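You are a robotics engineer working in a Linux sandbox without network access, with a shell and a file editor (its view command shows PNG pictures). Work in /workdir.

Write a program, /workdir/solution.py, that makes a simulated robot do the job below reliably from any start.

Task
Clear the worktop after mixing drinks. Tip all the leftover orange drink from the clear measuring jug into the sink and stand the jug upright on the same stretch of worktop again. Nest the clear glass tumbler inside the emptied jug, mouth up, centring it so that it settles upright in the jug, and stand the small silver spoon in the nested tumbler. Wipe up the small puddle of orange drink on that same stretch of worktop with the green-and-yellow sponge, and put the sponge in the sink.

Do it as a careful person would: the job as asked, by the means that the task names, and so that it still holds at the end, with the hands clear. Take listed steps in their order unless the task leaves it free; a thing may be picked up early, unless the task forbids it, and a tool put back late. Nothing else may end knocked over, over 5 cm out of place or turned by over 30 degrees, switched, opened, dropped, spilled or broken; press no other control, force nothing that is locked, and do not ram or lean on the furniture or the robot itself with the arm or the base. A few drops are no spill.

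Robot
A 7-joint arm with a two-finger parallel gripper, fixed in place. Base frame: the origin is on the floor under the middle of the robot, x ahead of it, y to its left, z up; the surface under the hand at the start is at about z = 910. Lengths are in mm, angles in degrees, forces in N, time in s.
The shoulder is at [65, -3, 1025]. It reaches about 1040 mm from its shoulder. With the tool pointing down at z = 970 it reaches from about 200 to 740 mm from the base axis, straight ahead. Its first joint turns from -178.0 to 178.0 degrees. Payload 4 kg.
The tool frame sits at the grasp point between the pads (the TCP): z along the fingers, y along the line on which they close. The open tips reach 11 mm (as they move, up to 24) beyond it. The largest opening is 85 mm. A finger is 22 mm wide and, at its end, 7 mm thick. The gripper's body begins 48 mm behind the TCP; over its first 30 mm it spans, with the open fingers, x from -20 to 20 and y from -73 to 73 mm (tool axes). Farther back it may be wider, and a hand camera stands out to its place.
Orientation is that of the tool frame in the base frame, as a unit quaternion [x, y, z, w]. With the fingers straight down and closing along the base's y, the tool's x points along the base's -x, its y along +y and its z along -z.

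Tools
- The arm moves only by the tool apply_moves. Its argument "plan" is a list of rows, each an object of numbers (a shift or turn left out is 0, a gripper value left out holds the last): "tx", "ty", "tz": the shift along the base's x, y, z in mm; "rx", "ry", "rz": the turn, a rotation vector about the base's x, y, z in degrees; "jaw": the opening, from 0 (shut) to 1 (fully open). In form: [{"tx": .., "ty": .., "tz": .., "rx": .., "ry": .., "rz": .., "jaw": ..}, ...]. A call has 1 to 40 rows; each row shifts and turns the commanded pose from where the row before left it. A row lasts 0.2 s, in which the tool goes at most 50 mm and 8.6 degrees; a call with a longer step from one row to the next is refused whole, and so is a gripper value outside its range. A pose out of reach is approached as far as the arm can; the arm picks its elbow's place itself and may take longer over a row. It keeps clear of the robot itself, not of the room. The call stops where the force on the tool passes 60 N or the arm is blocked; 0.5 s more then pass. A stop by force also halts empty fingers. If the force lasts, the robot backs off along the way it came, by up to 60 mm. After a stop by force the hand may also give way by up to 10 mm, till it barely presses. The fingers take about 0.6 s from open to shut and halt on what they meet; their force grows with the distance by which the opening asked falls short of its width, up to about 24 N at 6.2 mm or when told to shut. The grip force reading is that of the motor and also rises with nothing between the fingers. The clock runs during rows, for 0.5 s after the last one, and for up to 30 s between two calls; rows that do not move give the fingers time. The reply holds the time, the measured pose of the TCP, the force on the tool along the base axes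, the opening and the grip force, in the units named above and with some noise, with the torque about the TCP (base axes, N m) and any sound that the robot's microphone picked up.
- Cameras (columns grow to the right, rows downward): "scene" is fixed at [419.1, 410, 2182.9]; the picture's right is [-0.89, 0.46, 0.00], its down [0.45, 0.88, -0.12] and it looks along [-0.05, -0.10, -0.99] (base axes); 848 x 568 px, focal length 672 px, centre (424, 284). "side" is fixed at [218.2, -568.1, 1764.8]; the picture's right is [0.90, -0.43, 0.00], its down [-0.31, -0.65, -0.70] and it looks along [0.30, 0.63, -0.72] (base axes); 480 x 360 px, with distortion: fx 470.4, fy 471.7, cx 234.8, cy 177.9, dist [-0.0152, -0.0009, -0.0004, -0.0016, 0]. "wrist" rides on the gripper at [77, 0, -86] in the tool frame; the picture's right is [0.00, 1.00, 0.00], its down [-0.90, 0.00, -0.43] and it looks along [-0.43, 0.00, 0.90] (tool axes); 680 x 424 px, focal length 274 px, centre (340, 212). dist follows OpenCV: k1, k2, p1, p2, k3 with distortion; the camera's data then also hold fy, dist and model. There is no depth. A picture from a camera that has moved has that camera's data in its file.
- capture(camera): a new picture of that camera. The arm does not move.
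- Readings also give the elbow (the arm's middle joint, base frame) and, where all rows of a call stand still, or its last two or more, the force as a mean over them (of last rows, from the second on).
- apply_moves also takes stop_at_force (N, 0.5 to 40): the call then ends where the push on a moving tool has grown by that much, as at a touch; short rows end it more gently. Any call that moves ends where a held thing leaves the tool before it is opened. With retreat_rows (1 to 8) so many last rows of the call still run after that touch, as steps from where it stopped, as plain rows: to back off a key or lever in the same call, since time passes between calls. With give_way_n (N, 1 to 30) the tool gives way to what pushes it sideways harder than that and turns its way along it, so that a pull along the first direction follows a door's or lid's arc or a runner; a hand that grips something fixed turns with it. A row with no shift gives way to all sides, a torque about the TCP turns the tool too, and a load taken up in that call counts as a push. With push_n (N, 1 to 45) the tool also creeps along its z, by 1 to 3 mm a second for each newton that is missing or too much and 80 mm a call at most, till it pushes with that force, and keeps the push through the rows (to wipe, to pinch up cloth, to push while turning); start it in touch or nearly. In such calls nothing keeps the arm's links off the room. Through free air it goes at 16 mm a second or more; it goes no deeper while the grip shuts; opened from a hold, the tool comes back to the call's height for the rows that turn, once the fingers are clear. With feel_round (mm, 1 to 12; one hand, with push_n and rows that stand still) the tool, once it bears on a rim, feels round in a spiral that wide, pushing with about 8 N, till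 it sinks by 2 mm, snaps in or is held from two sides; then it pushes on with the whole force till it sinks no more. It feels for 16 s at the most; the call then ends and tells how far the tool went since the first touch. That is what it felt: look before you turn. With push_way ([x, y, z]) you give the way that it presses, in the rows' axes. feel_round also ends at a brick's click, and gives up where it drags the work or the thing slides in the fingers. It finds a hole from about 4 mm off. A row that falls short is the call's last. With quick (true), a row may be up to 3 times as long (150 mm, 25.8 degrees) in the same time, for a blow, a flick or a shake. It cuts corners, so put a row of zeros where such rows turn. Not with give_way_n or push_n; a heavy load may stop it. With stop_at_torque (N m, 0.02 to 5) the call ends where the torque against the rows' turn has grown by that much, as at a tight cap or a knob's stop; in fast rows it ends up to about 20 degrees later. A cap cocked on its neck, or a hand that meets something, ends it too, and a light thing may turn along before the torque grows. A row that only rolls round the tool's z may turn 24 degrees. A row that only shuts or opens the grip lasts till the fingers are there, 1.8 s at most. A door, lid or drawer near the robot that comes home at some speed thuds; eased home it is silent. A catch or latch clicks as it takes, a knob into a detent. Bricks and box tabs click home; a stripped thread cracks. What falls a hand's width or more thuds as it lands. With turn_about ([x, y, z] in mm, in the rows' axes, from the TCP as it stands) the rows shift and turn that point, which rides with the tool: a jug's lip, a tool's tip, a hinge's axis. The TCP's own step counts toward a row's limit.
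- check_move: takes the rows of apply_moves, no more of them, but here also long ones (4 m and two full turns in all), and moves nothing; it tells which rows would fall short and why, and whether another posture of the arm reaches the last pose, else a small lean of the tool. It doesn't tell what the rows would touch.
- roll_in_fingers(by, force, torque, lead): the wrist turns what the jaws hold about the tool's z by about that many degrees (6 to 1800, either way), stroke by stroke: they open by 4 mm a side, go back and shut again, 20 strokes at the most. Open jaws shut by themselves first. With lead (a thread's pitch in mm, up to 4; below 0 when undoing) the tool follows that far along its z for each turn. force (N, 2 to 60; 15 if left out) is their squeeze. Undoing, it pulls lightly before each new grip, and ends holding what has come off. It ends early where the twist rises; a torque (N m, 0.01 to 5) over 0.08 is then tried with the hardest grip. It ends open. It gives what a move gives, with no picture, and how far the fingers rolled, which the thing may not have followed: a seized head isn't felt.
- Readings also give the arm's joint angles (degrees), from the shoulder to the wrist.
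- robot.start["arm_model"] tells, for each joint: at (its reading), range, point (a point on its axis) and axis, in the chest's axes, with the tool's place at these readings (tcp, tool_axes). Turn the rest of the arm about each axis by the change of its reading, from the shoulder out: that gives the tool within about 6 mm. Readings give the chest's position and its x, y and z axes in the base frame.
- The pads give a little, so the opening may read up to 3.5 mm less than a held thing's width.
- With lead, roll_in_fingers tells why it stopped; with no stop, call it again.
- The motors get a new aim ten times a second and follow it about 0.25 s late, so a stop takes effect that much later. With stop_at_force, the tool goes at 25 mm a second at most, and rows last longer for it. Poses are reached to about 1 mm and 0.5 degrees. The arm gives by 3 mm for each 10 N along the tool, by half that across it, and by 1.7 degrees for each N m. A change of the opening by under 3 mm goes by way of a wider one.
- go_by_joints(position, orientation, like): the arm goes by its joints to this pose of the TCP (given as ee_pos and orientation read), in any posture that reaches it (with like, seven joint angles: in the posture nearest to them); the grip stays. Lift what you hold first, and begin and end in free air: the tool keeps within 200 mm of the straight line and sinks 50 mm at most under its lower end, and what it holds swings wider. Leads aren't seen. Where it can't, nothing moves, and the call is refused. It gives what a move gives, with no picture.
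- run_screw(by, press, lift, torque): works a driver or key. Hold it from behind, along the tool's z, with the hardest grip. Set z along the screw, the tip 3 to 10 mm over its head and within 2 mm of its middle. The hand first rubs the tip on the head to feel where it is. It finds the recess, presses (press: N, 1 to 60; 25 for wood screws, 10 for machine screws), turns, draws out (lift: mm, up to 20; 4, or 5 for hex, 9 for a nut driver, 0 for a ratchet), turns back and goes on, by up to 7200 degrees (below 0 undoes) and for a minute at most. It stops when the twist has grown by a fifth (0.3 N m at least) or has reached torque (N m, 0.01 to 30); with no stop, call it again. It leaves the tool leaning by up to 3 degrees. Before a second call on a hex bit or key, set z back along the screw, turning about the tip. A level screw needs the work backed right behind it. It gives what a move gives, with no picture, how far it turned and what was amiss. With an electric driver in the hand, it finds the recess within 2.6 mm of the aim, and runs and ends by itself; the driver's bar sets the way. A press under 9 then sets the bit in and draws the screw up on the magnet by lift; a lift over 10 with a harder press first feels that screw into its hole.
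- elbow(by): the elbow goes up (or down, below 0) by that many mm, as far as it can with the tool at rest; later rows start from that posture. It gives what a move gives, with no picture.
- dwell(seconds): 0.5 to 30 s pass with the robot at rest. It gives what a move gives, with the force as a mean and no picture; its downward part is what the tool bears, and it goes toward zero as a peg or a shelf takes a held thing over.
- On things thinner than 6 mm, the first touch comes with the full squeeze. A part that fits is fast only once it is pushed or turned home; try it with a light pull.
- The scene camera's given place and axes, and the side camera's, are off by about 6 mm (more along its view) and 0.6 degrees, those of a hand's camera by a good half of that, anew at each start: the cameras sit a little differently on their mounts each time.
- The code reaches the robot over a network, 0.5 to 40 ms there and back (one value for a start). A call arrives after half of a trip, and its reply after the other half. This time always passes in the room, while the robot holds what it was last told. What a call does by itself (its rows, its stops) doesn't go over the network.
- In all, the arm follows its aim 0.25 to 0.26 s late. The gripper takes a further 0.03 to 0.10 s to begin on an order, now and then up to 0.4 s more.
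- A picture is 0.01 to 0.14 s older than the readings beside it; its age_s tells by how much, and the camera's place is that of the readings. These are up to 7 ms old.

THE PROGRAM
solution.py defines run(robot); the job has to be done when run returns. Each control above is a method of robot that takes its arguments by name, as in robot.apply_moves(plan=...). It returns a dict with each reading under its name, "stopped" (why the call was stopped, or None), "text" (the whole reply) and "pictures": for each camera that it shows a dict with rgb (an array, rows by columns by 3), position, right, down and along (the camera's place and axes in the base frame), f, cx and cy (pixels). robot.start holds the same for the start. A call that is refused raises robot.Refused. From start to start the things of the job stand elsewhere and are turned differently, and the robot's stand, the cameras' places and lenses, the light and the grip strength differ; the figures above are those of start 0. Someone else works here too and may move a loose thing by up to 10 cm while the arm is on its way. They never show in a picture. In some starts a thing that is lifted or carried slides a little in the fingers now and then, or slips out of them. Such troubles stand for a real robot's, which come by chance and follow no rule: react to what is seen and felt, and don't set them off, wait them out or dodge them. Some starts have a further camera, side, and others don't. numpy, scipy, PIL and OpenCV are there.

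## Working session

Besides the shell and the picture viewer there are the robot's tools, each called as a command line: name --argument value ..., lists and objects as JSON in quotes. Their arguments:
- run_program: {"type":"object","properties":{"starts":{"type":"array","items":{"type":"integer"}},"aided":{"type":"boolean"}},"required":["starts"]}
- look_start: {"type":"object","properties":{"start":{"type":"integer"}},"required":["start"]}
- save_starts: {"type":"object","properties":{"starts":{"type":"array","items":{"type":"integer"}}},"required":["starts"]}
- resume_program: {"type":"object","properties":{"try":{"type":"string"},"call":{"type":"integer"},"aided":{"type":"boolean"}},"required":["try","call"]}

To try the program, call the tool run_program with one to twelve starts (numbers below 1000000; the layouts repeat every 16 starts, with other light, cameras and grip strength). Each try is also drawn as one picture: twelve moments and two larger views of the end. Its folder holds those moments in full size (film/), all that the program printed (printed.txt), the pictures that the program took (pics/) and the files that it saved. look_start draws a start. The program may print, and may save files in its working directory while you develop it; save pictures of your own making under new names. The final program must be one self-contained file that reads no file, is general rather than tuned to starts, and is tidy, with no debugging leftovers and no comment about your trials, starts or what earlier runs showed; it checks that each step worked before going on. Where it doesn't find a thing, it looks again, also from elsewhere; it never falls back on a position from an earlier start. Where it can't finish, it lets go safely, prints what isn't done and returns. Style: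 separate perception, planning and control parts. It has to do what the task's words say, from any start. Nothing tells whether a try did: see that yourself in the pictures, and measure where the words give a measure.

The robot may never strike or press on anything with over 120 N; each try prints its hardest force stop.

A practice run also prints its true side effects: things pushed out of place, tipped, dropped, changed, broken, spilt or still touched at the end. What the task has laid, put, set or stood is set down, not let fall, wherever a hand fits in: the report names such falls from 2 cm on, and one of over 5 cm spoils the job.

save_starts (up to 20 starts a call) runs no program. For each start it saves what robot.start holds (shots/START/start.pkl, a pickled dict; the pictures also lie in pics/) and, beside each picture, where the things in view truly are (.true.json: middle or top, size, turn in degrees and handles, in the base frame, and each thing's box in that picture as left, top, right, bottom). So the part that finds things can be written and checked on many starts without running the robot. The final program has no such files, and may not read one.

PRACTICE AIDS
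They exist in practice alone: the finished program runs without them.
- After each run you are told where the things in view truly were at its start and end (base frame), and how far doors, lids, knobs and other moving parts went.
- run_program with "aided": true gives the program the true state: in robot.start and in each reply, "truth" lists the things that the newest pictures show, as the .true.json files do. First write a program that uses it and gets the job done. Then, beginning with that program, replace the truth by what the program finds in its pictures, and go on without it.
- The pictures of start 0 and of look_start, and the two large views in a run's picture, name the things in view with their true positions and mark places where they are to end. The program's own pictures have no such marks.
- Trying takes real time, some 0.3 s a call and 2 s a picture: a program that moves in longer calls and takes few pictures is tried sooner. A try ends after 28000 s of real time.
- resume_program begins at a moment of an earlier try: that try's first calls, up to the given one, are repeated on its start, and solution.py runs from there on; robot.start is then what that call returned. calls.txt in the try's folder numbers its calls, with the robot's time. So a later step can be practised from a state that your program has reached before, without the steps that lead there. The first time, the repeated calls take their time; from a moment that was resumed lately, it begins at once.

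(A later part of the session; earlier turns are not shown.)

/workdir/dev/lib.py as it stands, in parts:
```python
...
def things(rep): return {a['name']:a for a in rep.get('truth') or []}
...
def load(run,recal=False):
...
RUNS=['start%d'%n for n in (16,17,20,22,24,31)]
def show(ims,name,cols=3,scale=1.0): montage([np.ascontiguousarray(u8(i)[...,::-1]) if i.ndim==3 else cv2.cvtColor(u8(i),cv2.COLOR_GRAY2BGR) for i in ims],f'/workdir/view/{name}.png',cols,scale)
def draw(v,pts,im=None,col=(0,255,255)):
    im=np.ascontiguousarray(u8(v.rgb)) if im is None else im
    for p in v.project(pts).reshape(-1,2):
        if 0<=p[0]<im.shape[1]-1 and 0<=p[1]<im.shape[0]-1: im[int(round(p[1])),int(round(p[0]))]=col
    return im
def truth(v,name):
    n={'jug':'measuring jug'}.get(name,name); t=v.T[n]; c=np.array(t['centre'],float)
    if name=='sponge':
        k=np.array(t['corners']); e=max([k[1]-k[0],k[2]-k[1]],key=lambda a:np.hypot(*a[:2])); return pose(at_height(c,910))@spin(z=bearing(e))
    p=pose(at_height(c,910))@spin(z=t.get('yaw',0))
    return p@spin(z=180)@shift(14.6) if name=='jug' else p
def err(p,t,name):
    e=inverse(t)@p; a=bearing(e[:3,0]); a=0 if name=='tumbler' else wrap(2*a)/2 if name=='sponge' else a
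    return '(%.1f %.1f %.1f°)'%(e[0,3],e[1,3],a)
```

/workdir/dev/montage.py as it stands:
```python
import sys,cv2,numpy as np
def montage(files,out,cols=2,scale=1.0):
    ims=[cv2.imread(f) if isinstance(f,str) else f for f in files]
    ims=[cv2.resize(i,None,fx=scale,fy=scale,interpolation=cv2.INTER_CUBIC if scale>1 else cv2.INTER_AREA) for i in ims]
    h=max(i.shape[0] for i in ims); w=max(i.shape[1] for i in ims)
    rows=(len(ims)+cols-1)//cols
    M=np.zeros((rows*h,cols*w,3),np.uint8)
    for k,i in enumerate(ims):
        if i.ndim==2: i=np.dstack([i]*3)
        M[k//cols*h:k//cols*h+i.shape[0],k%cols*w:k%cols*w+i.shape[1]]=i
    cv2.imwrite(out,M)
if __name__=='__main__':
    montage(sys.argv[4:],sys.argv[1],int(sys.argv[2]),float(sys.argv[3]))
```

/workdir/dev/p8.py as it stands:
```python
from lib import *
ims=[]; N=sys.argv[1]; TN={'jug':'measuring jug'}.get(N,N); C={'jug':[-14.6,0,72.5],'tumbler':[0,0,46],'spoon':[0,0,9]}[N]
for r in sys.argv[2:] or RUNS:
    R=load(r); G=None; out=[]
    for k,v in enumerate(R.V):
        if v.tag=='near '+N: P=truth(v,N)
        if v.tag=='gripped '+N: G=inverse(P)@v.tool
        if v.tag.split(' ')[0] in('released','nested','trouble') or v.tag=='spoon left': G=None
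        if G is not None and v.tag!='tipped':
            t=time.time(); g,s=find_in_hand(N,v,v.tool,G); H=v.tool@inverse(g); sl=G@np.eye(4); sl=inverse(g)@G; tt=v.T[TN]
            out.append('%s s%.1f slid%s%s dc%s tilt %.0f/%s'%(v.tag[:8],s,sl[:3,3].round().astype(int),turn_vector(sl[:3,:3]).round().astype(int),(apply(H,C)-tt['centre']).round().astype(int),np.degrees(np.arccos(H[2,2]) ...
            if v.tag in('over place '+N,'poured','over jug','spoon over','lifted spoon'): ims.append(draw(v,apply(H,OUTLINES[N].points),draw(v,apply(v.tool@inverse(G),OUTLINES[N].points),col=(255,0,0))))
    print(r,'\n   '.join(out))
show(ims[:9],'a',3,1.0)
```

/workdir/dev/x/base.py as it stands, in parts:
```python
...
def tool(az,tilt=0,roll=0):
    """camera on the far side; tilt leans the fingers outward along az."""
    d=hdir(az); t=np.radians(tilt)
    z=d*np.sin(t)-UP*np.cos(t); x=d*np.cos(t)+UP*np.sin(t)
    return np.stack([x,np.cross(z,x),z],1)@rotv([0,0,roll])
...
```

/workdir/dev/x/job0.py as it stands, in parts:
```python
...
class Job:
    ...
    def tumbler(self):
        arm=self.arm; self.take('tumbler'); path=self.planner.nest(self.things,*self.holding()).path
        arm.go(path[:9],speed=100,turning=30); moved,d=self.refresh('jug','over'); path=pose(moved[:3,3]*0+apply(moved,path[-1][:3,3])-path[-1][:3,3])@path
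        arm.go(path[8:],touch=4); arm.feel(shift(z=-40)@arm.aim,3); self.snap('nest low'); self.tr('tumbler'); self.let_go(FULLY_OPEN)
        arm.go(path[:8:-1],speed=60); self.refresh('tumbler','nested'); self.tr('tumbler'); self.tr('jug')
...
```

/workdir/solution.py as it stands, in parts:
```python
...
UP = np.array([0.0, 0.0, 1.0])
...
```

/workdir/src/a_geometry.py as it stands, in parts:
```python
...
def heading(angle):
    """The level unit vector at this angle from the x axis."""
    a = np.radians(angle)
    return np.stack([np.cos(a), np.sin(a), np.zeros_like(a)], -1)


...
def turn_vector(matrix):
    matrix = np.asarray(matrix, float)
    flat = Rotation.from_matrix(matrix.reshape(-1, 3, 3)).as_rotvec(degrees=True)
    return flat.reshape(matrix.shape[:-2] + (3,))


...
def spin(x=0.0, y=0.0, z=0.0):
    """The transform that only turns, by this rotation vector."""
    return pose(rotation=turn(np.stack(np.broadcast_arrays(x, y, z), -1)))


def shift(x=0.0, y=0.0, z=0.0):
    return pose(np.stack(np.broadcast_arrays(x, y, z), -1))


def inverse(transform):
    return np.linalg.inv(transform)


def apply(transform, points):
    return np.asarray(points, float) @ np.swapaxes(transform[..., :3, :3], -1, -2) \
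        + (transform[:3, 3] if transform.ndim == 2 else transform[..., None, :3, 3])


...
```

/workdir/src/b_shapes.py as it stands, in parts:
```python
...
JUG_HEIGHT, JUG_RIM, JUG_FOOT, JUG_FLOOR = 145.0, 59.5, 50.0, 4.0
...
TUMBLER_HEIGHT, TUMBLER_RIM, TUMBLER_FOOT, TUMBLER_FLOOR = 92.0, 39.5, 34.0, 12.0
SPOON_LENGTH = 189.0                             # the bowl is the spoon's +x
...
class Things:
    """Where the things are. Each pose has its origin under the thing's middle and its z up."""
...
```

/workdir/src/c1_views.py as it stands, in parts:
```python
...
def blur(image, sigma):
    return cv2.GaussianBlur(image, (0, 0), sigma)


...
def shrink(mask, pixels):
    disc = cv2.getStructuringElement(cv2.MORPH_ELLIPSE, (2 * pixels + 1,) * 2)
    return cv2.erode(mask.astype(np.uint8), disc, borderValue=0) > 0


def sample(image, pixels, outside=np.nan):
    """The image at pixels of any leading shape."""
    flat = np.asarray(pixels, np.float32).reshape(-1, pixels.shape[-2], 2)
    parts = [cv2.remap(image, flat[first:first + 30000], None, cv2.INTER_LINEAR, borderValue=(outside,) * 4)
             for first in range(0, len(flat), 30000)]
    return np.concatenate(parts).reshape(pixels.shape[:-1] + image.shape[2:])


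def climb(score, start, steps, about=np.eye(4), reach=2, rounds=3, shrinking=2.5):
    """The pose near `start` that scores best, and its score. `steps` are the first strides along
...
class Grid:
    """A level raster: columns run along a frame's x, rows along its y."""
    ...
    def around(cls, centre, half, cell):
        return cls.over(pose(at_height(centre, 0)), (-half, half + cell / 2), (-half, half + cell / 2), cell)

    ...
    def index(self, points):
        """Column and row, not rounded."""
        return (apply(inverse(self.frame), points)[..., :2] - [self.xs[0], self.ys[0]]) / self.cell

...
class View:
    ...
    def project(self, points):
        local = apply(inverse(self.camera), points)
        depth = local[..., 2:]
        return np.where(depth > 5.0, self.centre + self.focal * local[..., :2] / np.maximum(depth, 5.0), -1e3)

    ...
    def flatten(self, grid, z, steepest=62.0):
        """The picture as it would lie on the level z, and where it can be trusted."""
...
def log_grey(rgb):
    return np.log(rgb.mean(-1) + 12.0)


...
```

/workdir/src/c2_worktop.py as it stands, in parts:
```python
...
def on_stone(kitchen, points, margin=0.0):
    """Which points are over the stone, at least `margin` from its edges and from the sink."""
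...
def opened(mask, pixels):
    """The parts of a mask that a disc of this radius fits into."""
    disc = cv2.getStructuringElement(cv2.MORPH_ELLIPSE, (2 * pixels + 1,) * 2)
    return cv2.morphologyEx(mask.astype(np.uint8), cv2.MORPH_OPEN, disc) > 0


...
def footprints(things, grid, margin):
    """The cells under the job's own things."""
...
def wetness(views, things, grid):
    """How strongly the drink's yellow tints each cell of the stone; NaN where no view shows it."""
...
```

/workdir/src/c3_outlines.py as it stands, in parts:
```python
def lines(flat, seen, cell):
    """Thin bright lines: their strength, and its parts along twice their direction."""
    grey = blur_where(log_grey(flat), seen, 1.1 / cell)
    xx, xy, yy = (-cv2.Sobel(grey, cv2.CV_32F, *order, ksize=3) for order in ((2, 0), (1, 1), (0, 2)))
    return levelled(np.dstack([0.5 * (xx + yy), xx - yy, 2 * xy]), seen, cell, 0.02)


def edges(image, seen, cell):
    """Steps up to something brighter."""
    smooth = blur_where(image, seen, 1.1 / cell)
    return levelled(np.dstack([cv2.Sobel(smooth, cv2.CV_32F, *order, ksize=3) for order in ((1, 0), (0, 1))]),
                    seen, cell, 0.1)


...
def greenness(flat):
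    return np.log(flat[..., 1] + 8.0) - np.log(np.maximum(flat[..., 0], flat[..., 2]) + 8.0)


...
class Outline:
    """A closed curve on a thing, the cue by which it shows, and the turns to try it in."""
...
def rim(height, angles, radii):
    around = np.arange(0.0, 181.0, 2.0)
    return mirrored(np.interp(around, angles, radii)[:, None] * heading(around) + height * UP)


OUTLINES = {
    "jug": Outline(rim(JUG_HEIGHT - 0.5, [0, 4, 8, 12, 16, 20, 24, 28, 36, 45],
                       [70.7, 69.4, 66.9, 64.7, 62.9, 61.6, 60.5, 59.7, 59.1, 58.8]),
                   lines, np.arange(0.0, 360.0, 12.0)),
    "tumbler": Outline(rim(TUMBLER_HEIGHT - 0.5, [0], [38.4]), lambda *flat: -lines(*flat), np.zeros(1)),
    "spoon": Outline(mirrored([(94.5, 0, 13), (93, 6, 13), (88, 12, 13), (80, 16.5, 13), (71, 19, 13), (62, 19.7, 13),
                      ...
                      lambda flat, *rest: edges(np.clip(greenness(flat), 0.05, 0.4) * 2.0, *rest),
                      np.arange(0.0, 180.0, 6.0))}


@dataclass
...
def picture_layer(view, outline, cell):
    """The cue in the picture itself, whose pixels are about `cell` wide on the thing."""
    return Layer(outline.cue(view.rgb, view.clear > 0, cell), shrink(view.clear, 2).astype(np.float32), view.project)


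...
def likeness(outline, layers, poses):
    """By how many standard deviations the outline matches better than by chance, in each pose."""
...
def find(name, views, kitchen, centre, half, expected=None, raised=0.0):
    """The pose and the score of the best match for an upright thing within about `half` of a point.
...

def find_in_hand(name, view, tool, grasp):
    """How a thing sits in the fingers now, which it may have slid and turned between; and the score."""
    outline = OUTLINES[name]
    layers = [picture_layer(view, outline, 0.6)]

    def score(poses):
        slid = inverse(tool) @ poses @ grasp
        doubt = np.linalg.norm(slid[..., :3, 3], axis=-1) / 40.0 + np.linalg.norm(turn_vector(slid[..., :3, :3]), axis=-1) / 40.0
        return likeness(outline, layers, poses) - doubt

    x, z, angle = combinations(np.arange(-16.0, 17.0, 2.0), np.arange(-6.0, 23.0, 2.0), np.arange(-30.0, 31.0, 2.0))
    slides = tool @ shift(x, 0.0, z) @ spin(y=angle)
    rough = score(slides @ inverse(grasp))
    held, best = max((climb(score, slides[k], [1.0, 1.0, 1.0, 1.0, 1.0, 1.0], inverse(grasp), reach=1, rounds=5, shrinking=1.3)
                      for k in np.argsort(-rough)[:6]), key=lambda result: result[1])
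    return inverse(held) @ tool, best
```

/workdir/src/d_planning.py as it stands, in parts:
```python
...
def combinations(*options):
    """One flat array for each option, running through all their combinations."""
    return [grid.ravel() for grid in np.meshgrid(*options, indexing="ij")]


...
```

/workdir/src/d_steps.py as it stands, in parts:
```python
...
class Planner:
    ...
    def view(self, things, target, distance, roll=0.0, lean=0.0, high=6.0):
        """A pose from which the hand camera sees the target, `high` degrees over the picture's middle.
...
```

View /workdir/view/a.png

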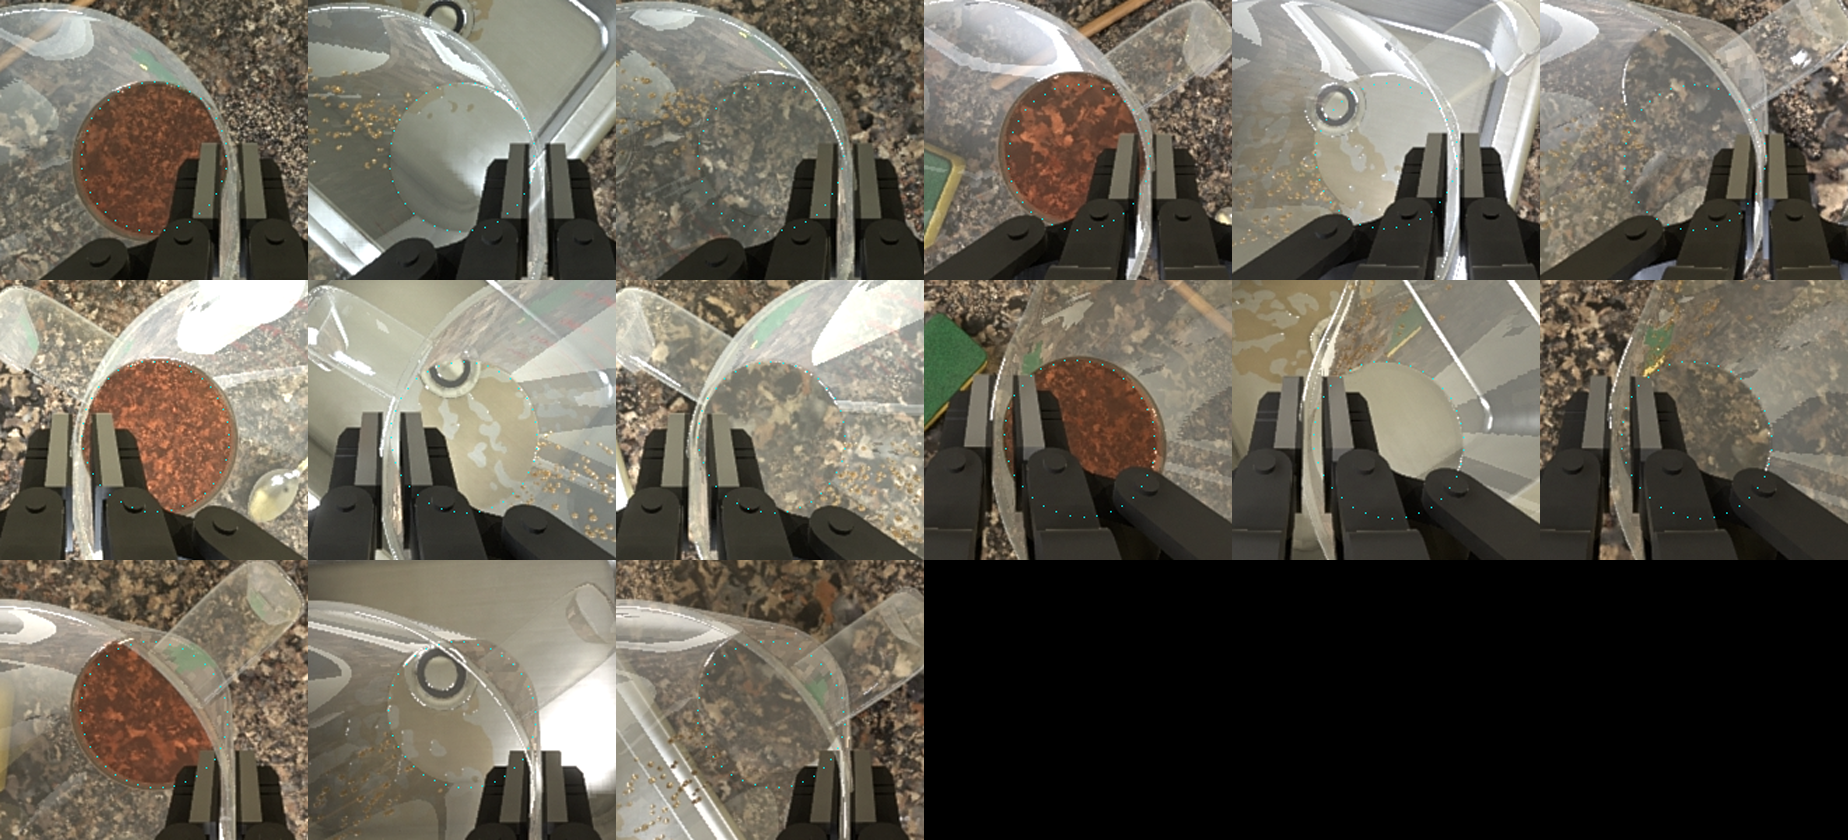

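```bash
cd /workdir && python3 - <<'E'
p='/workdir/src/c3_outlines.py'; s=open(p).read()
s=s.replace('''                      np.arange(0.0, 180.0, 6.0))}
''','''                      np.arange(0.0, 180.0, 6.0))}
JUG_FLOOR_OUTLINE = Outline(rim(8.0, [0], [48.5]), lambda flat, *rest: -edges(log_grey(flat), *rest), np.zeros(1))
''')
a=s.index('def find_in_hand')
s=s[:a]+'''def find_in_hand(name, view, tool, grasp):
    """How a thing sits in the fingers now, which it may have slid and turned between; and the score."""
    parts = [(OUTLINES[name], 0.6, 1.0)] + [(JUG_FLOOR_OUTLINE, 0.45, 0.5)] * (name == "jug")
    parts = [(outline, [picture_layer(view, outline, cell)], weight) for outline, cell, weight in parts]

    def score(poses):
        slid = inverse(tool) @ poses @ grasp
        doubt = np.linalg.norm(slid[..., :3, 3] * [1, 3, 1], axis=-1) + np.linalg.norm(turn_vector(slid[..., :3, :3]), axis=-1)
        return sum(weight * likeness(outline, layers, poses) for outline, layers, weight in parts) - doubt / 25.0

    x, z, angle = combinations(np.arange(-16.0, 17.0, 2.0), np.arange(-6.0, 23.0, 2.0), np.arange(-30.0, 31.0, 2.0))
    slides = tool @ shift(x, 0.0, z) @ spin(y=angle)
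    rough = score(slides @ inverse(grasp))
    starts = [tool, *slides[np.argsort(-rough)[:8]]]
    held, best = max((climb(score, start, np.ones(6), inverse(grasp), reach=1, rounds=6, shrinking=1.25)
                      for start in starts), key=lambda result: result[1])
    return inverse(held) @ tool, best
'''
open(p,'w').write(s)
E
time timeout 280 python3 dev/p8.py jug; timeout 250 python3 dev/p8.py tumbler
```

```text
start16 gripped  s17.5 slid[1 2 0][ 2  0 -1] dc[0 0 1] tilt 1/1
   lifted j s18.1 slid[2 2 1][ 3  0 -2] dc[1 1 0] tilt 1/1
   over sin s17.0 slid[ 0  1 -2][1 0 0] dc[-1 -1  2] tilt 0/1
   poured s12.7 slid[-2  1  1][2 0 1] dc[-3  0  0] tilt 2/1
   over pla s14.5 slid[-2 -1  3][1 1 1] dc[-3  2 -2] tilt 2/4
start17 gripped  s18.6 slid[-1  1  0][1 0 2] dc[0 2 1] tilt 2/1
   lifted j s15.4 slid[-4  0  5][1 3 3] dc[-1  2 -3] tilt 3/3
   over sin s18.3 slid[1 1 4][ 3  2 -2] dc[-2  1  0] tilt 3/3
   poured s13.1 slid[1 0 5][ 3  2 -1] dc[-2  2  0] tilt 3/3
   over pla s11.0 slid[ 1 -1  5][ 0 15 -3] dc[-3  1  1] tilt 15/18
start20 gripped  s14.7 slid[-2 -3  2][-2  0 -2] dc[-1 -1 -2] tilt 2/1
   lifted j s14.1 slid[-2 -2  2][-1  0 -2] dc[-1 -1 -2] tilt 2/1
   over sin s15.2 slid[-3 -1  6][-1  0 -3] dc[ 4 -2 -4] tilt 3/1
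   poured s11.0 slid[ 6 -1 -2][ 0 -3  2] dc[-1  0  2] tilt 3/1
   over pla s16.3 slid[ 3 -3  0][-1 -2  1] dc[0 1 1] tilt 1/1
start22 gripped  s15.9 slid[4 3 3][-2 -1  1] dc[ 2 -4 -2] tilt 2/0
   lifted j s13.0 slid[3 2 2][-1  0  0] dc[ 2 -4 -1] tilt 1/0
start24 gripped  s13.9 slid[ 2 -1  0][-3  0  3] dc[-1  0  1] tilt 1/1
   lifted j s13.9 slid[-1 -3 -3][ 0  0 -1] dc[0 1 2] tilt 1/1
   over sin s12.9 slid[-1  0  0][0 1 0] dc[ 1  3 -1] tilt 1/1
   poured s10.6 slid[ 1 -1  1][ 0 -4 -1] dc[1 0 2] tilt 4/1
   over pla s13.9 slid[ 0 -2 -2][ 0 -1  0] dc[ 0 -1  2] tilt 1/1
start31 gripped  s15.3 slid[3 0 1][ 1 -1 -1] dc[ 1  2 -1] tilt 1/0
   lifted j s14.4 slid[-3 -1  5][0 0 3] dc[ 1  3 -3] tilt 1/2
   over sin s16.2 slid[-1  0  1][ 0 -1  1] dc[-3  2  1] tilt 1/2
   poured s11.3 slid[1 1 0][-1  0 -1] dc[0 0 2] tilt 2/1
   over pla s11.7 slid[-2  0  3][ 0 -2  2] dc[-2  5  0] tilt 2/4
start16 gripped  s10.6 slid[ 2  0 -2][ 0  0 -1] dc[ 2 -1  2] tilt 0/0
   lifted t s12.7 slid[ 2  0 -1][0 0 1] dc[1 0 1] tilt 0/0
   over jug s12.5 slid[ 1  0 -1][ 3 -3 -1] dc[-1  3  1] tilt 7/10
   nest low s13.4 slid[1 0 0][ 0 -2 -1] dc[0 0 1] tilt 2/0
start17 gripped  s11.8 slid[ 1 -1 -1][ 0 -2  1] dc[-1  1  1] tilt 2/0
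   lifted t s12.0 slid[ 1 -1 -1][-1 -2  0] dc[-1  1  2] tilt 3/0
   over jug s12.5 slid[ 1 -1 -1][ 0 -3 -1] dc[-1  1  1] tilt 3/0
   nest low s12.4 slid[ 1 -1 -1][-1 -2 -1] dc[0 0 2] tilt 3/0
start20 gripped  s14.4 slid[0 0 1][ 1 -3  1] dc[ 0  2 -1] tilt 3/0
   lifted t s14.4 slid[1 0 0][ 1 -2 -1] dc[1 1 0] tilt 2/1
   over jug s15.4 slid[ 1 -1  0][ 0 -2  1] dc[0 1 0] tilt 2/0
   nest low s15.6 slid[ 1 -1  1][ 0 -2  1] dc[1 1 0] tilt 2/0
start22 
start24 gripped  s7.9 slid[ 0 -2 -1][-2  1  0] dc[-1  1  0] tilt 2/0
   lifted t s7.4 slid[1 0 0][2 3 4] dc[1 3 0] tilt 5/0
   over pla s9.3 slid[2 0 3][  0 -18   0] dc[-8 -4  3] tilt 18/0
   gripped  s13.6 slid[1 0 0][ 1 -3 -2] dc[-2  0  1] tilt 3/0
   lifted t s13.6 slid[ 0  0 -1][ 0 -2  0] dc[-1  0  1] tilt 2/0
   over jug s14.6 slid[ 1  0 -1][ 0 -2  1] dc[-1  0  2] tilt 2/0
   nest low s15.0 slid[ 1  0 -1][ 1 -2  1] dc[-1  0  0] tilt 2/0
start31 gripped  s7.4 slid[0 1 4][  0 -31   1] dc[-10  15   3] tilt 31/0
   lifted t s8.9 slid[-2  1  3][  3 -15   3] dc[-4 10 -1] tilt 16/0
   over pla s8.9 slid[-2  1  4][  3 -20   3] dc[-5 13 -1] tilt 21/0
   gripped  s12.7 slid[0 0 0][ 1 -2  1] dc[-2  0  0] tilt 3/0
   lifted t s13.5 slid[-1  0  0][ 1 -3  0] dc[-2  1  0] tilt 3/0
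   over jug s11.7 slid[-1  0  1][ 0 -4 -1] dc[-3 -1 -1] tilt 6/10
   nest low s14.6 slid[-1 -1  0][ 0 -3  1] dc[-3  0  0] tilt 3/0
real	0m42.262s
user	0m42.104s
sys	0m4.591s
```

```bash
cd /workdir && cat > dev/p10.py <<'E'
from lib import *
ims=[]
for r in ('start16','start20','start24','start31'):
    R=load(r); n=0
    for v in R.V:
        if v.tag=='near tumbler': P=truth(v,'tumbler')
        if v.tag=='gripped tumbler': G=inverse(P)@v.tool
        if v.tag in('lifted tumbler','over place tumbler','over jug') and n<2+(r=='start31')*2+(r=='start24')*2:
            n+=1; H=v.tool@inverse(G); A=heading(np.arange(0,360,20.)); im=draw(v,apply(H,31*A+12*UP)); im=draw(v,apply(H,38.4*A+91.5*UP),im); im=draw(v,apply(H,33*A),im,(255,0,0)); ims.append(im[130:424,210:470]*1.3)
show(ims,'a',4,1.75)
E
python3 dev/p10.py
```

```text
(no output)
```

View /workdir/view/a.png

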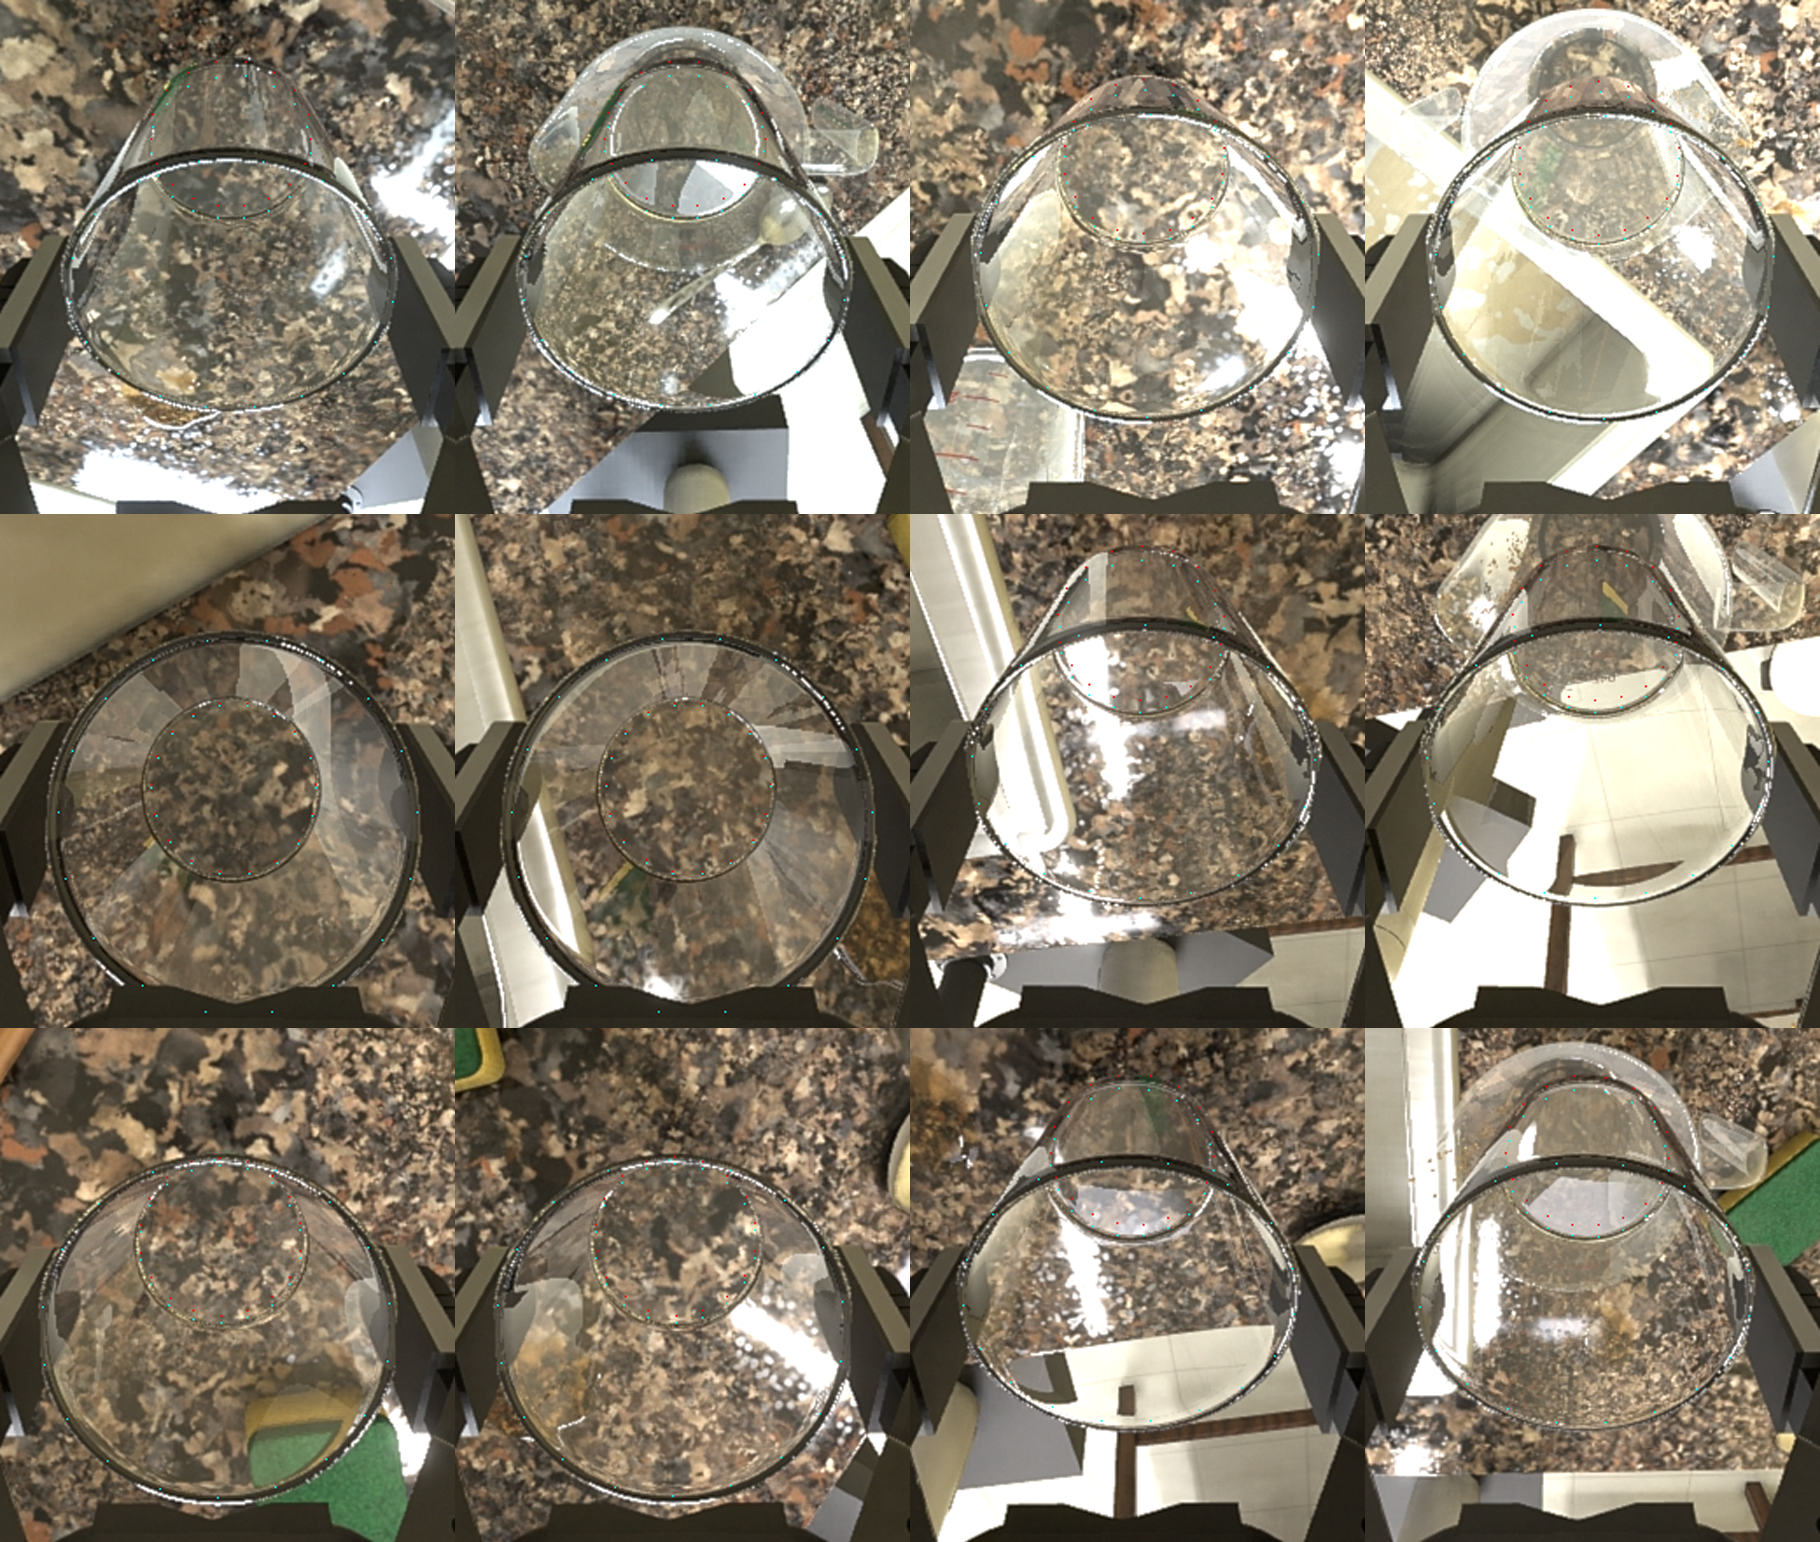

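```bash
cd /workdir && python3 - <<'E'
p='/workdir/src/c3_outlines.py'; s=open(p).read()
s=s.replace('''def edges(image, seen, cell):''','''def streaks(flat, seen, cell):
    """Fine lines, bright or dark, in the channels of `lines`."""
    x, y = (cv2.Sobel(blur(log_grey(flat), 0.6), cv2.CV_32F, *order, ksize=3) for order in ((1, 0), (0, 1)))
    xx, xy, yy = (blur(product, 0.8 / cell) for product in (x * x, x * y, y * y))
    return np.dstack([0.0 * x, xx - yy, 2 * xy]) * (shrink(seen, 2) / (xx + yy + 0.02))[..., None]


def glass_rim(flat, seen, cell):
    """Dark lines, with glints on them or not."""
    return 0.75 * streaks(flat, seen, cell) - 0.8 * lines(flat, seen, cell)


def edges(image, seen, cell):''')
s=s.replace("lambda *flat: -lines(*flat), np.zeros(1))","glass_rim, np.zeros(1))")
s=s.replace('''JUG_FLOOR_OUTLINE = Outline(rim(8.0, [0], [48.5]), lambda flat, *rest: -edges(log_grey(flat), *rest), np.zeros(1))
''','''
# What shows of a thing in the fingers: outline, mm to a pixel, weight.
IN_HAND = {"jug": [(OUTLINES["jug"], 0.6, 1.0),
                   (Outline(rim(8.0, [0], [48.5]), lambda flat, *rest: -edges(log_grey(flat), *rest), None), 0.45, 0.5)],
           "tumbler": [(OUTLINES["tumbler"], 0.35, 1.0), (Outline(rim(TUMBLER_FLOOR, [0], [32.5]), streaks, None), 0.6, 1.0)],
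           "spoon": [(Outline(OUTLINES["spoon"].points, streaks, None), 0.6, 1.0)]}
''')
s=s.replace('''    parts = [(OUTLINES[name], 0.6, 1.0)] + [(JUG_FLOOR_OUTLINE, 0.45, 0.5)] * (name == "jug")
''','').replace("weight in parts]\n","weight in IN_HAND[name]]\n")
open(p,'w').write(s)
E
cat > dev/p6.py <<'E'
from lib import *
N=sys.argv[1].split(',')
for r in sys.argv[2:] or RUNS:
    R=load(r)
    for v in R.V:
        *tag,n=v.tag.split(' '); tag=' '.join(tag)
        if (tag in('standoff','near','released','check','over') and n in N) and (tag,n) not in (('check','spoon'),):
            tr=truth(v,n); t=time.time(); p,s=find(n,[v],R.K,tr[:3,3],110)
            o=[find(n,[v],R.K,tr[:3,3]+150*heading(a),30)[1] for a in (0,90,180,270)]
            print(r,v.call,v.tag,err(p,tr,n),'%.1f'%s,'else %.1f'%max(o),end=' | ')
    print()
E
timeout 250 python3 dev/p8.py tumbler start16 start24 start31; python3 dev/p6.py tumbler | sed 's/start[0-9]* //2g;s/tumbler//g'; timeout 250 python3 dev/p8.py spoon
```

```text
start16 gripped  s18.5 slid[ 2  0 -2][0 0 1] dc[ 2 -1  2] tilt 0/0
   lifted t s20.9 slid[ 2  0 -1][0 0 0] dc[ 2 -1  1] tilt 0/0
   over jug s22.0 slid[ 3  0 -5][2 0 0] dc[2 2 5] tilt 10/10
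   nest low s18.3 slid[ 2  0 -1][0 0 0] dc[2 0 1] tilt 0/0
start24 gripped  s17.0 slid[ 0 -1  0][0 0 0] dc[-1  0  0] tilt 0/0
   lifted t s17.6 slid[ 0 -1  0][0 0 0] dc[-1  1 -1] tilt 0/0
   over pla s18.3 slid[1 0 0][ 0 -1  0] dc[-1  0  1] tilt 1/0
   gripped  s19.7 slid[ 2  0 -3][ 1  1 -1] dc[2 3 3] tilt 1/0
   lifted t s20.4 slid[ 2  0 -3][ 1  0 -1] dc[1 2 3] tilt 1/0
   over jug s22.2 slid[ 2  0 -4][0 1 1] dc[2 2 4] tilt 1/0
   nest low s22.6 slid[ 2  0 -3][ 1  0 -1] dc[1 2 3] tilt 1/0
start31 gripped  s14.9 slid[ 1  1 -1][0 0 1] dc[ 0 -1  1] tilt 1/0
   lifted t s16.2 slid[0 1 0][ 0 -1  1] dc[-1  0  0] tilt 1/0
   over pla s16.1 slid[ 1  0 -1][-1 -1  1] dc[0 0 0] tilt 1/0
   gripped  s21.0 slid[ 0  0 -1][0 0 1] dc[ 0 -1  1] tilt 0/0
   lifted t s21.2 slid[ 1  0 -3][ 0 -1 -1] dc[0 0 2] tilt 1/0
   over jug s18.4 slid[ 1  0 -2][-1  0  0] dc[ 1 -1  2] tilt 10/10
   nest low s22.6 slid[ 0  0 -2][ 1 -1 -1] dc[0 0 2] tilt 1/0
start16 52 standoff  (-0.3 -0.6 0.0°) 15.0 else 5.8 | 55 near  (-0.8 -0.4 0.0°) 15.0 else 7.1 | 
start17 55 standoff  (-1.3 -1.7 0.0°) 17.3 else 6.2 | 58 near  (-1.4 -1.6 0.0°) 15.8 else 5.7 | 
start20 52 standoff  (-0.6 -1.3 0.0°) 15.6 else 5.9 | 55 near  (-0.6 -1.3 0.0°) 16.3 else 4.6 | 

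start24 56 standoff  (-0.5 -0.2 0.0°) 19.4 else 4.8 | 59 near  (0.4 -0.3 0.0°) 15.0 else 5.0 | 73 released  (0.5 -0.2 0.0°) 20.8 else 7.5 | 78 standoff  (0.0 -0.5 0.0°) 15.8 else 5.3 | 81 near  (-0.0 0.1 0.0°) 12.4 else 6.4 | 
start31 52 standoff  (0.8 0.5 0.0°) 16.4 else 9.2 | 55 near  (0.7 0.3 0.0°) 14.4 else 4.5 | 69 released  (0.7 0.4 0.0°) 17.5 else 6.8 | 74 standoff  (0.8 0.6 0.0°) 13.4 else 8.7 | 77 near  (0.9 1.1 0.0°) 11.0 else 6.2 | 
start16 gripped  s8.3 slid[ 0 -1  5][0 0 1] dc[ 0  0 -5] tilt 0/1
   lifted s s7.2 slid[-1  0  6][0 1 0] dc[-1  0 -6] tilt 0/1
   spoon ov s8.2 slid[-2 -1  3][ 0 -1  0] dc[ 1 -4  0] tilt 71/70
   spoon lo s5.6 slid[-6 -1 18][0 0 0] dc[  9 -18  -4] tilt 70/68
start17 
start20 gripped  s7.2 slid[ 1 -1 -2][-1 -1  1] dc[0 1 2] tilt 1/0
   lifted s s5.9 slid[1 0 0][0 0 0] dc[1 0 1] tilt 1/1
   over pla s6.7 slid[ 2 -1 -3][-1 -2  1] dc[0 1 2] tilt 2/0
   gripped  s4.2 slid[0 0 1][ 1  0 -1] dc[ 0 -1 -1] tilt 1/1
   lifted s s4.7 slid[ 2  0 24][ 1 34  0] dc[  0 -15 -46] tilt 34/2
   spoon ov s3.9 slid[ 1 -1  4][0 0 0] dc[3 2 0] tilt 70/70
   spoon lo s3.3 slid[-3 -2 20][0 1 3] dc[ 15   9 -12] tilt 70/70
start22 
start24 gripped  s5.1 slid[ 6 -1 21][-1 34  0] dc[ -1  16 -45] tilt 34/0
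   lifted s s5.8 slid[ 5  0 26][ 1 34 -1] dc[ -1  14 -50] tilt 34/0
   spoon ov s5.3 slid[ 5 -1 26][-2 34  0] dc[ 11 -50  -4] tilt 104/70
   spoon lo s5.6 slid[11  0 24][-1 34  1] dc[ 13 -52   2] tilt 104/70
start31 gripped  s8.5 slid[-2 -1  3][1 0 0] dc[-2 -2 -3] tilt 1/0
   lifted s s7.0 slid[-1 -2  5][0 0 0] dc[-1  0 -5] tilt 1/1
   spoon ov s6.0 slid[-2 -1 10][ 0  0 -1] dc[ 3 -8 -3] tilt 70/70
   spoon lo s5.0 slid[-4 -2  6][0 0 0] dc[ 3 -7 -1] tilt 70/69
```

```bash
cd /workdir && cat > dev/p11.py <<'E'
from lib import *
ims=[]
for r in ('start16','start20','start24','start31'):
    R=load(r)
    for v in R.V:
        if v.tag=='near spoon': P=truth(v,'spoon')
        if v.tag=='gripped spoon': G=inverse(P)@v.tool
        if v.tag in('lifted spoon','spoon over'):
            H=v.tool@inverse(G); im=draw(v,apply(H,OUTLINES['spoon'].points)); ims.append(im[:,250:430]*1.2); print(r,v.tag,G[:3,3],G[:3,0],G[:3,2])
show(ims,'a',9,1.25)
E
python3 dev/p11.py
```

```text
start16 lifted spoon [-44.8   0.5  25.9] [1.  0.  0.2] [ 0.2  0.  -1. ]
start16 spoon over [-44.8   0.5  25.9] [1.  0.  0.2] [ 0.2  0.  -1. ]
start20 lifted spoon [ 4.2  0.4 25.7] [ 1.   0.  -0.2] [-0.2 -0.  -1. ]
start20 lifted spoon [-44.2   0.1  25.8] [-1.  -0.  -0.2] [ 0.2 -0.  -1. ]
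start20 spoon over [-44.2   0.1  25.8] [-1.  -0.  -0.2] [ 0.2 -0.  -1. ]
start24 lifted spoon [-47.9  -0.7  26.6] [-0.9  0.  -0.3] [ 0.3  0.  -0.9]
start24 spoon over [-47.9  -0.7  26.6] [-0.9  0.  -0.3] [ 0.3  0.  -0.9]
start31 lifted spoon [-44.7  -0.2  25.8] [1.  0.  0.2] [ 0.2  0.  -1. ]
start31 spoon over [-44.7  -0.2  25.8] [1.  0.  0.2] [ 0.2  0.  -1. ]
```

View /workdir/view/a.png

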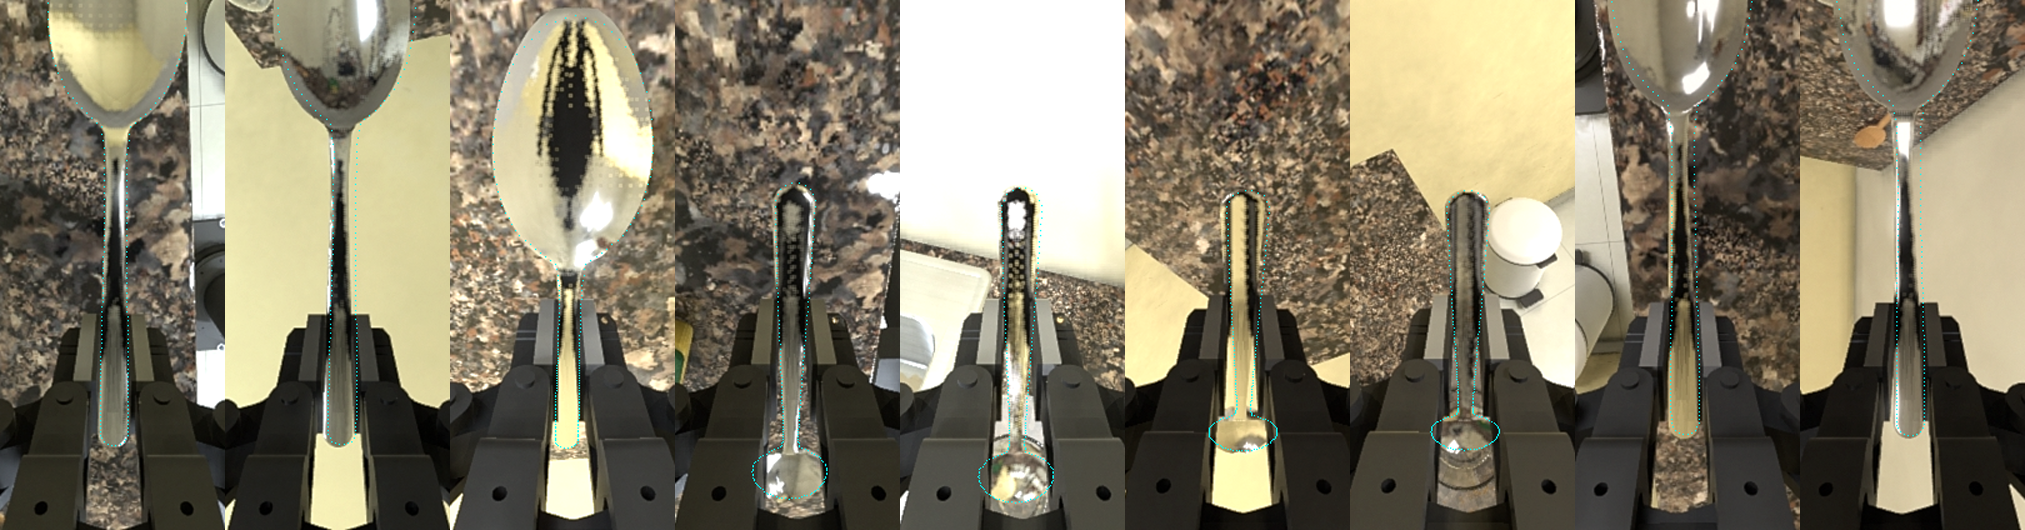

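```bash
cd /workdir && cat > src/c4_checks.py <<'E'


def drink_left(view, jug):
    """How much redder the jug's floor is than its walls."""
    ring = heading(np.arange(0, 360, 6.0))
    redness = np.where(view.clear > 0, -greenness(blur(view.rgb, 1.5)), np.nan)
    floor, walls = (sample(redness, view.project(apply(jug, np.concatenate([r * ring + z * UP for r, z in rings]))))
                    for rings in ([(r, 6.0) for r in (15, 25, 33, 40)], [(53.0, 50.0), (55.0, 80.0)]))
    return np.nanpercentile(floor, 75) - np.nanmedian(walls)


def standing_spoon(views, things):
    """The score of the best match for a spoon's handle that leans out of the nested tumbler."""
    handle = Outline(OUTLINES["spoon"].points[OUTLINES["spoon"].points[:, 0] < 30.0], streaks, None)
    layers = [picture_layer(view, handle, 0.8) for view in views]
    yaw, lean, aside, roll = combinations(np.arange(0, 360, 3.0), np.arange(20.0, 36.0, 3.0), [-8.0, 0.0, 8.0], [0.0, 90.0, 180.0])
    poses = shift(z=JUG_FLOOR + TUMBLER_FLOOR) @ things.tumbler @ spin(z=yaw) @ shift(20.0, aside) \
        @ spin(y=90.0 - lean) @ spin(x=roll) @ shift(-SPOON_LENGTH / 2, 0.0, -8.0)
    return likeness(handle, layers, poses).max()


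def puddle_left(views, things):
    """How much of the stone round the puddle's place is still tinted, in square mm, and where."""
    grid = Grid.around(things.puddle[:3, 3], things.puddle_radius + 70.0, 2.0)
    wet = wetness(views, things, grid)
    points = grid.points(things.level)
    stain = opened(np.nan_to_num(wet) > 0.075, 1) & on_stone(things.kitchen, points, 4.0) & ~footprints(things, grid, 8.0)
    return points[stain], wet
E
cat > dev/p12.py <<'E'
from lib import *
ims=[]
for r in RUNS:
    R=load(r); o=[r]; th=Things(R.K,puddle=R.K@shift(394,-159),puddle_radius=29.)
    for v in R.V:
        if v.tag=='near jug': P=truth(v,'jug')
        if v.tag=='gripped jug': G=inverse(P)@v.tool
        if v.tag in('lifted jug','over sink','poured','over place jug'): o.append('%s %.2f'%(v.tag,drink_left(v,v.tool@inverse(G))))
        if v.tag in('nested tumbler','check spoon','check jug'):
            th.tumbler=truth(v,'tumbler' if v.tag!='check jug' else 'jug'); p,s=find('tumbler',[v],R.K,truth(v,'jug')[:3,3],20,raised=4)
            o.append('%s: tumbler %s %.1f spoon %.1f'%(v.tag,err(p,truth(v,'jug'),'tumbler'),s,standing_spoon([v],th))); th.tumbler=None
        if v.tag in('puddle before','puddle after'):
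            pts,w=puddle_left([v],th); o.append('%s %d'%(v.tag,len(pts)*4)); ims.append(cv2.resize(128+600*np.nan_to_num(w),None,fx=2,fy=2)); g=Grid.around(th.puddle[:3,3],99,1.); ims.append(cv2.resize(v.flatten(g,910)[0]*1.3,ims[-1].shape[::-1]))
        if v.tag=='in sink': p,s=find('sponge',[v],R.K,R.K[:3,3],200,raised=-170); o.append('sink %s %.1f'%(err(p,truth(v,'sponge'),'sponge'),s))
    print(' | '.join(o))
show(ims,'a',8,1.0)
E
python3 dev/p12.py
```

```text
start16 | lifted jug 0.38 | over sink 0.37 | poured -0.01 | over place jug 0.02 | check jug: tumbler (-4.2 7.9 0.0°) 5.8 spoon 2.8 | nested tumbler: tumbler (0.3 -1.6 0.0°) 18.1 spoon 3.5 | check spoon: tumbler (0.4 -0.6 0.0°) 20.5 spoon 3.6 | puddle before 400
start17 | lifted jug 0.40 | over sink 0.38 | poured 0.02 | over place jug 0.04 | check jug: tumbler (-11.1 4.9 0.0°) 5.3 spoon 2.8 | nested tumbler: tumbler (-2.3 -2.8 0.0°) 18.9 spoon 5.6
start20 | lifted jug 0.39 | over sink 0.43 | poured 0.04 | over place jug 0.04 | check jug: tumbler (1.5 -10.7 0.0°) 6.5 spoon 2.3 | nested tumbler: tumbler (-1.6 0.6 0.0°) 20.0 spoon 4.2 | check spoon: tumbler (-2.1 0.1 0.0°) 20.9 spoon 8.2 | puddle before 400 | puddle after 400 | sink (-1.4 -2.1 -0.3°) 16.9
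start22 | lifted jug 0.39
start24 | lifted jug 0.39 | over sink 0.41 | poured 0.02 | over place jug 0.03 | check jug: tumbler (-10.6 1.5 0.0°) 7.0 spoon 2.1 | nested tumbler: tumbler (2.1 -1.6 0.0°) 19.5 spoon 2.8 | check spoon: tumbler (2.1 -1.0 0.0°) 21.0 spoon 7.0 | puddle before 400 | puddle after 400 | sink (1.6 1.4 0.3°) 18.2
start31 | lifted jug 0.37 | over sink 0.40 | poured 0.02 | over place jug 0.05 | check jug: tumbler (8.3 4.9 0.0°) 5.7 spoon 2.9 | nested tumbler: tumbler (0.6 1.0 0.0°) 19.0 spoon 4.5 | check spoon: tumbler (0.4 0.8 0.0°) 21.7 spoon 8.9 | puddle before 400 | puddle after 400 | sink (0.3 0.1 0.0°) 18.4
```

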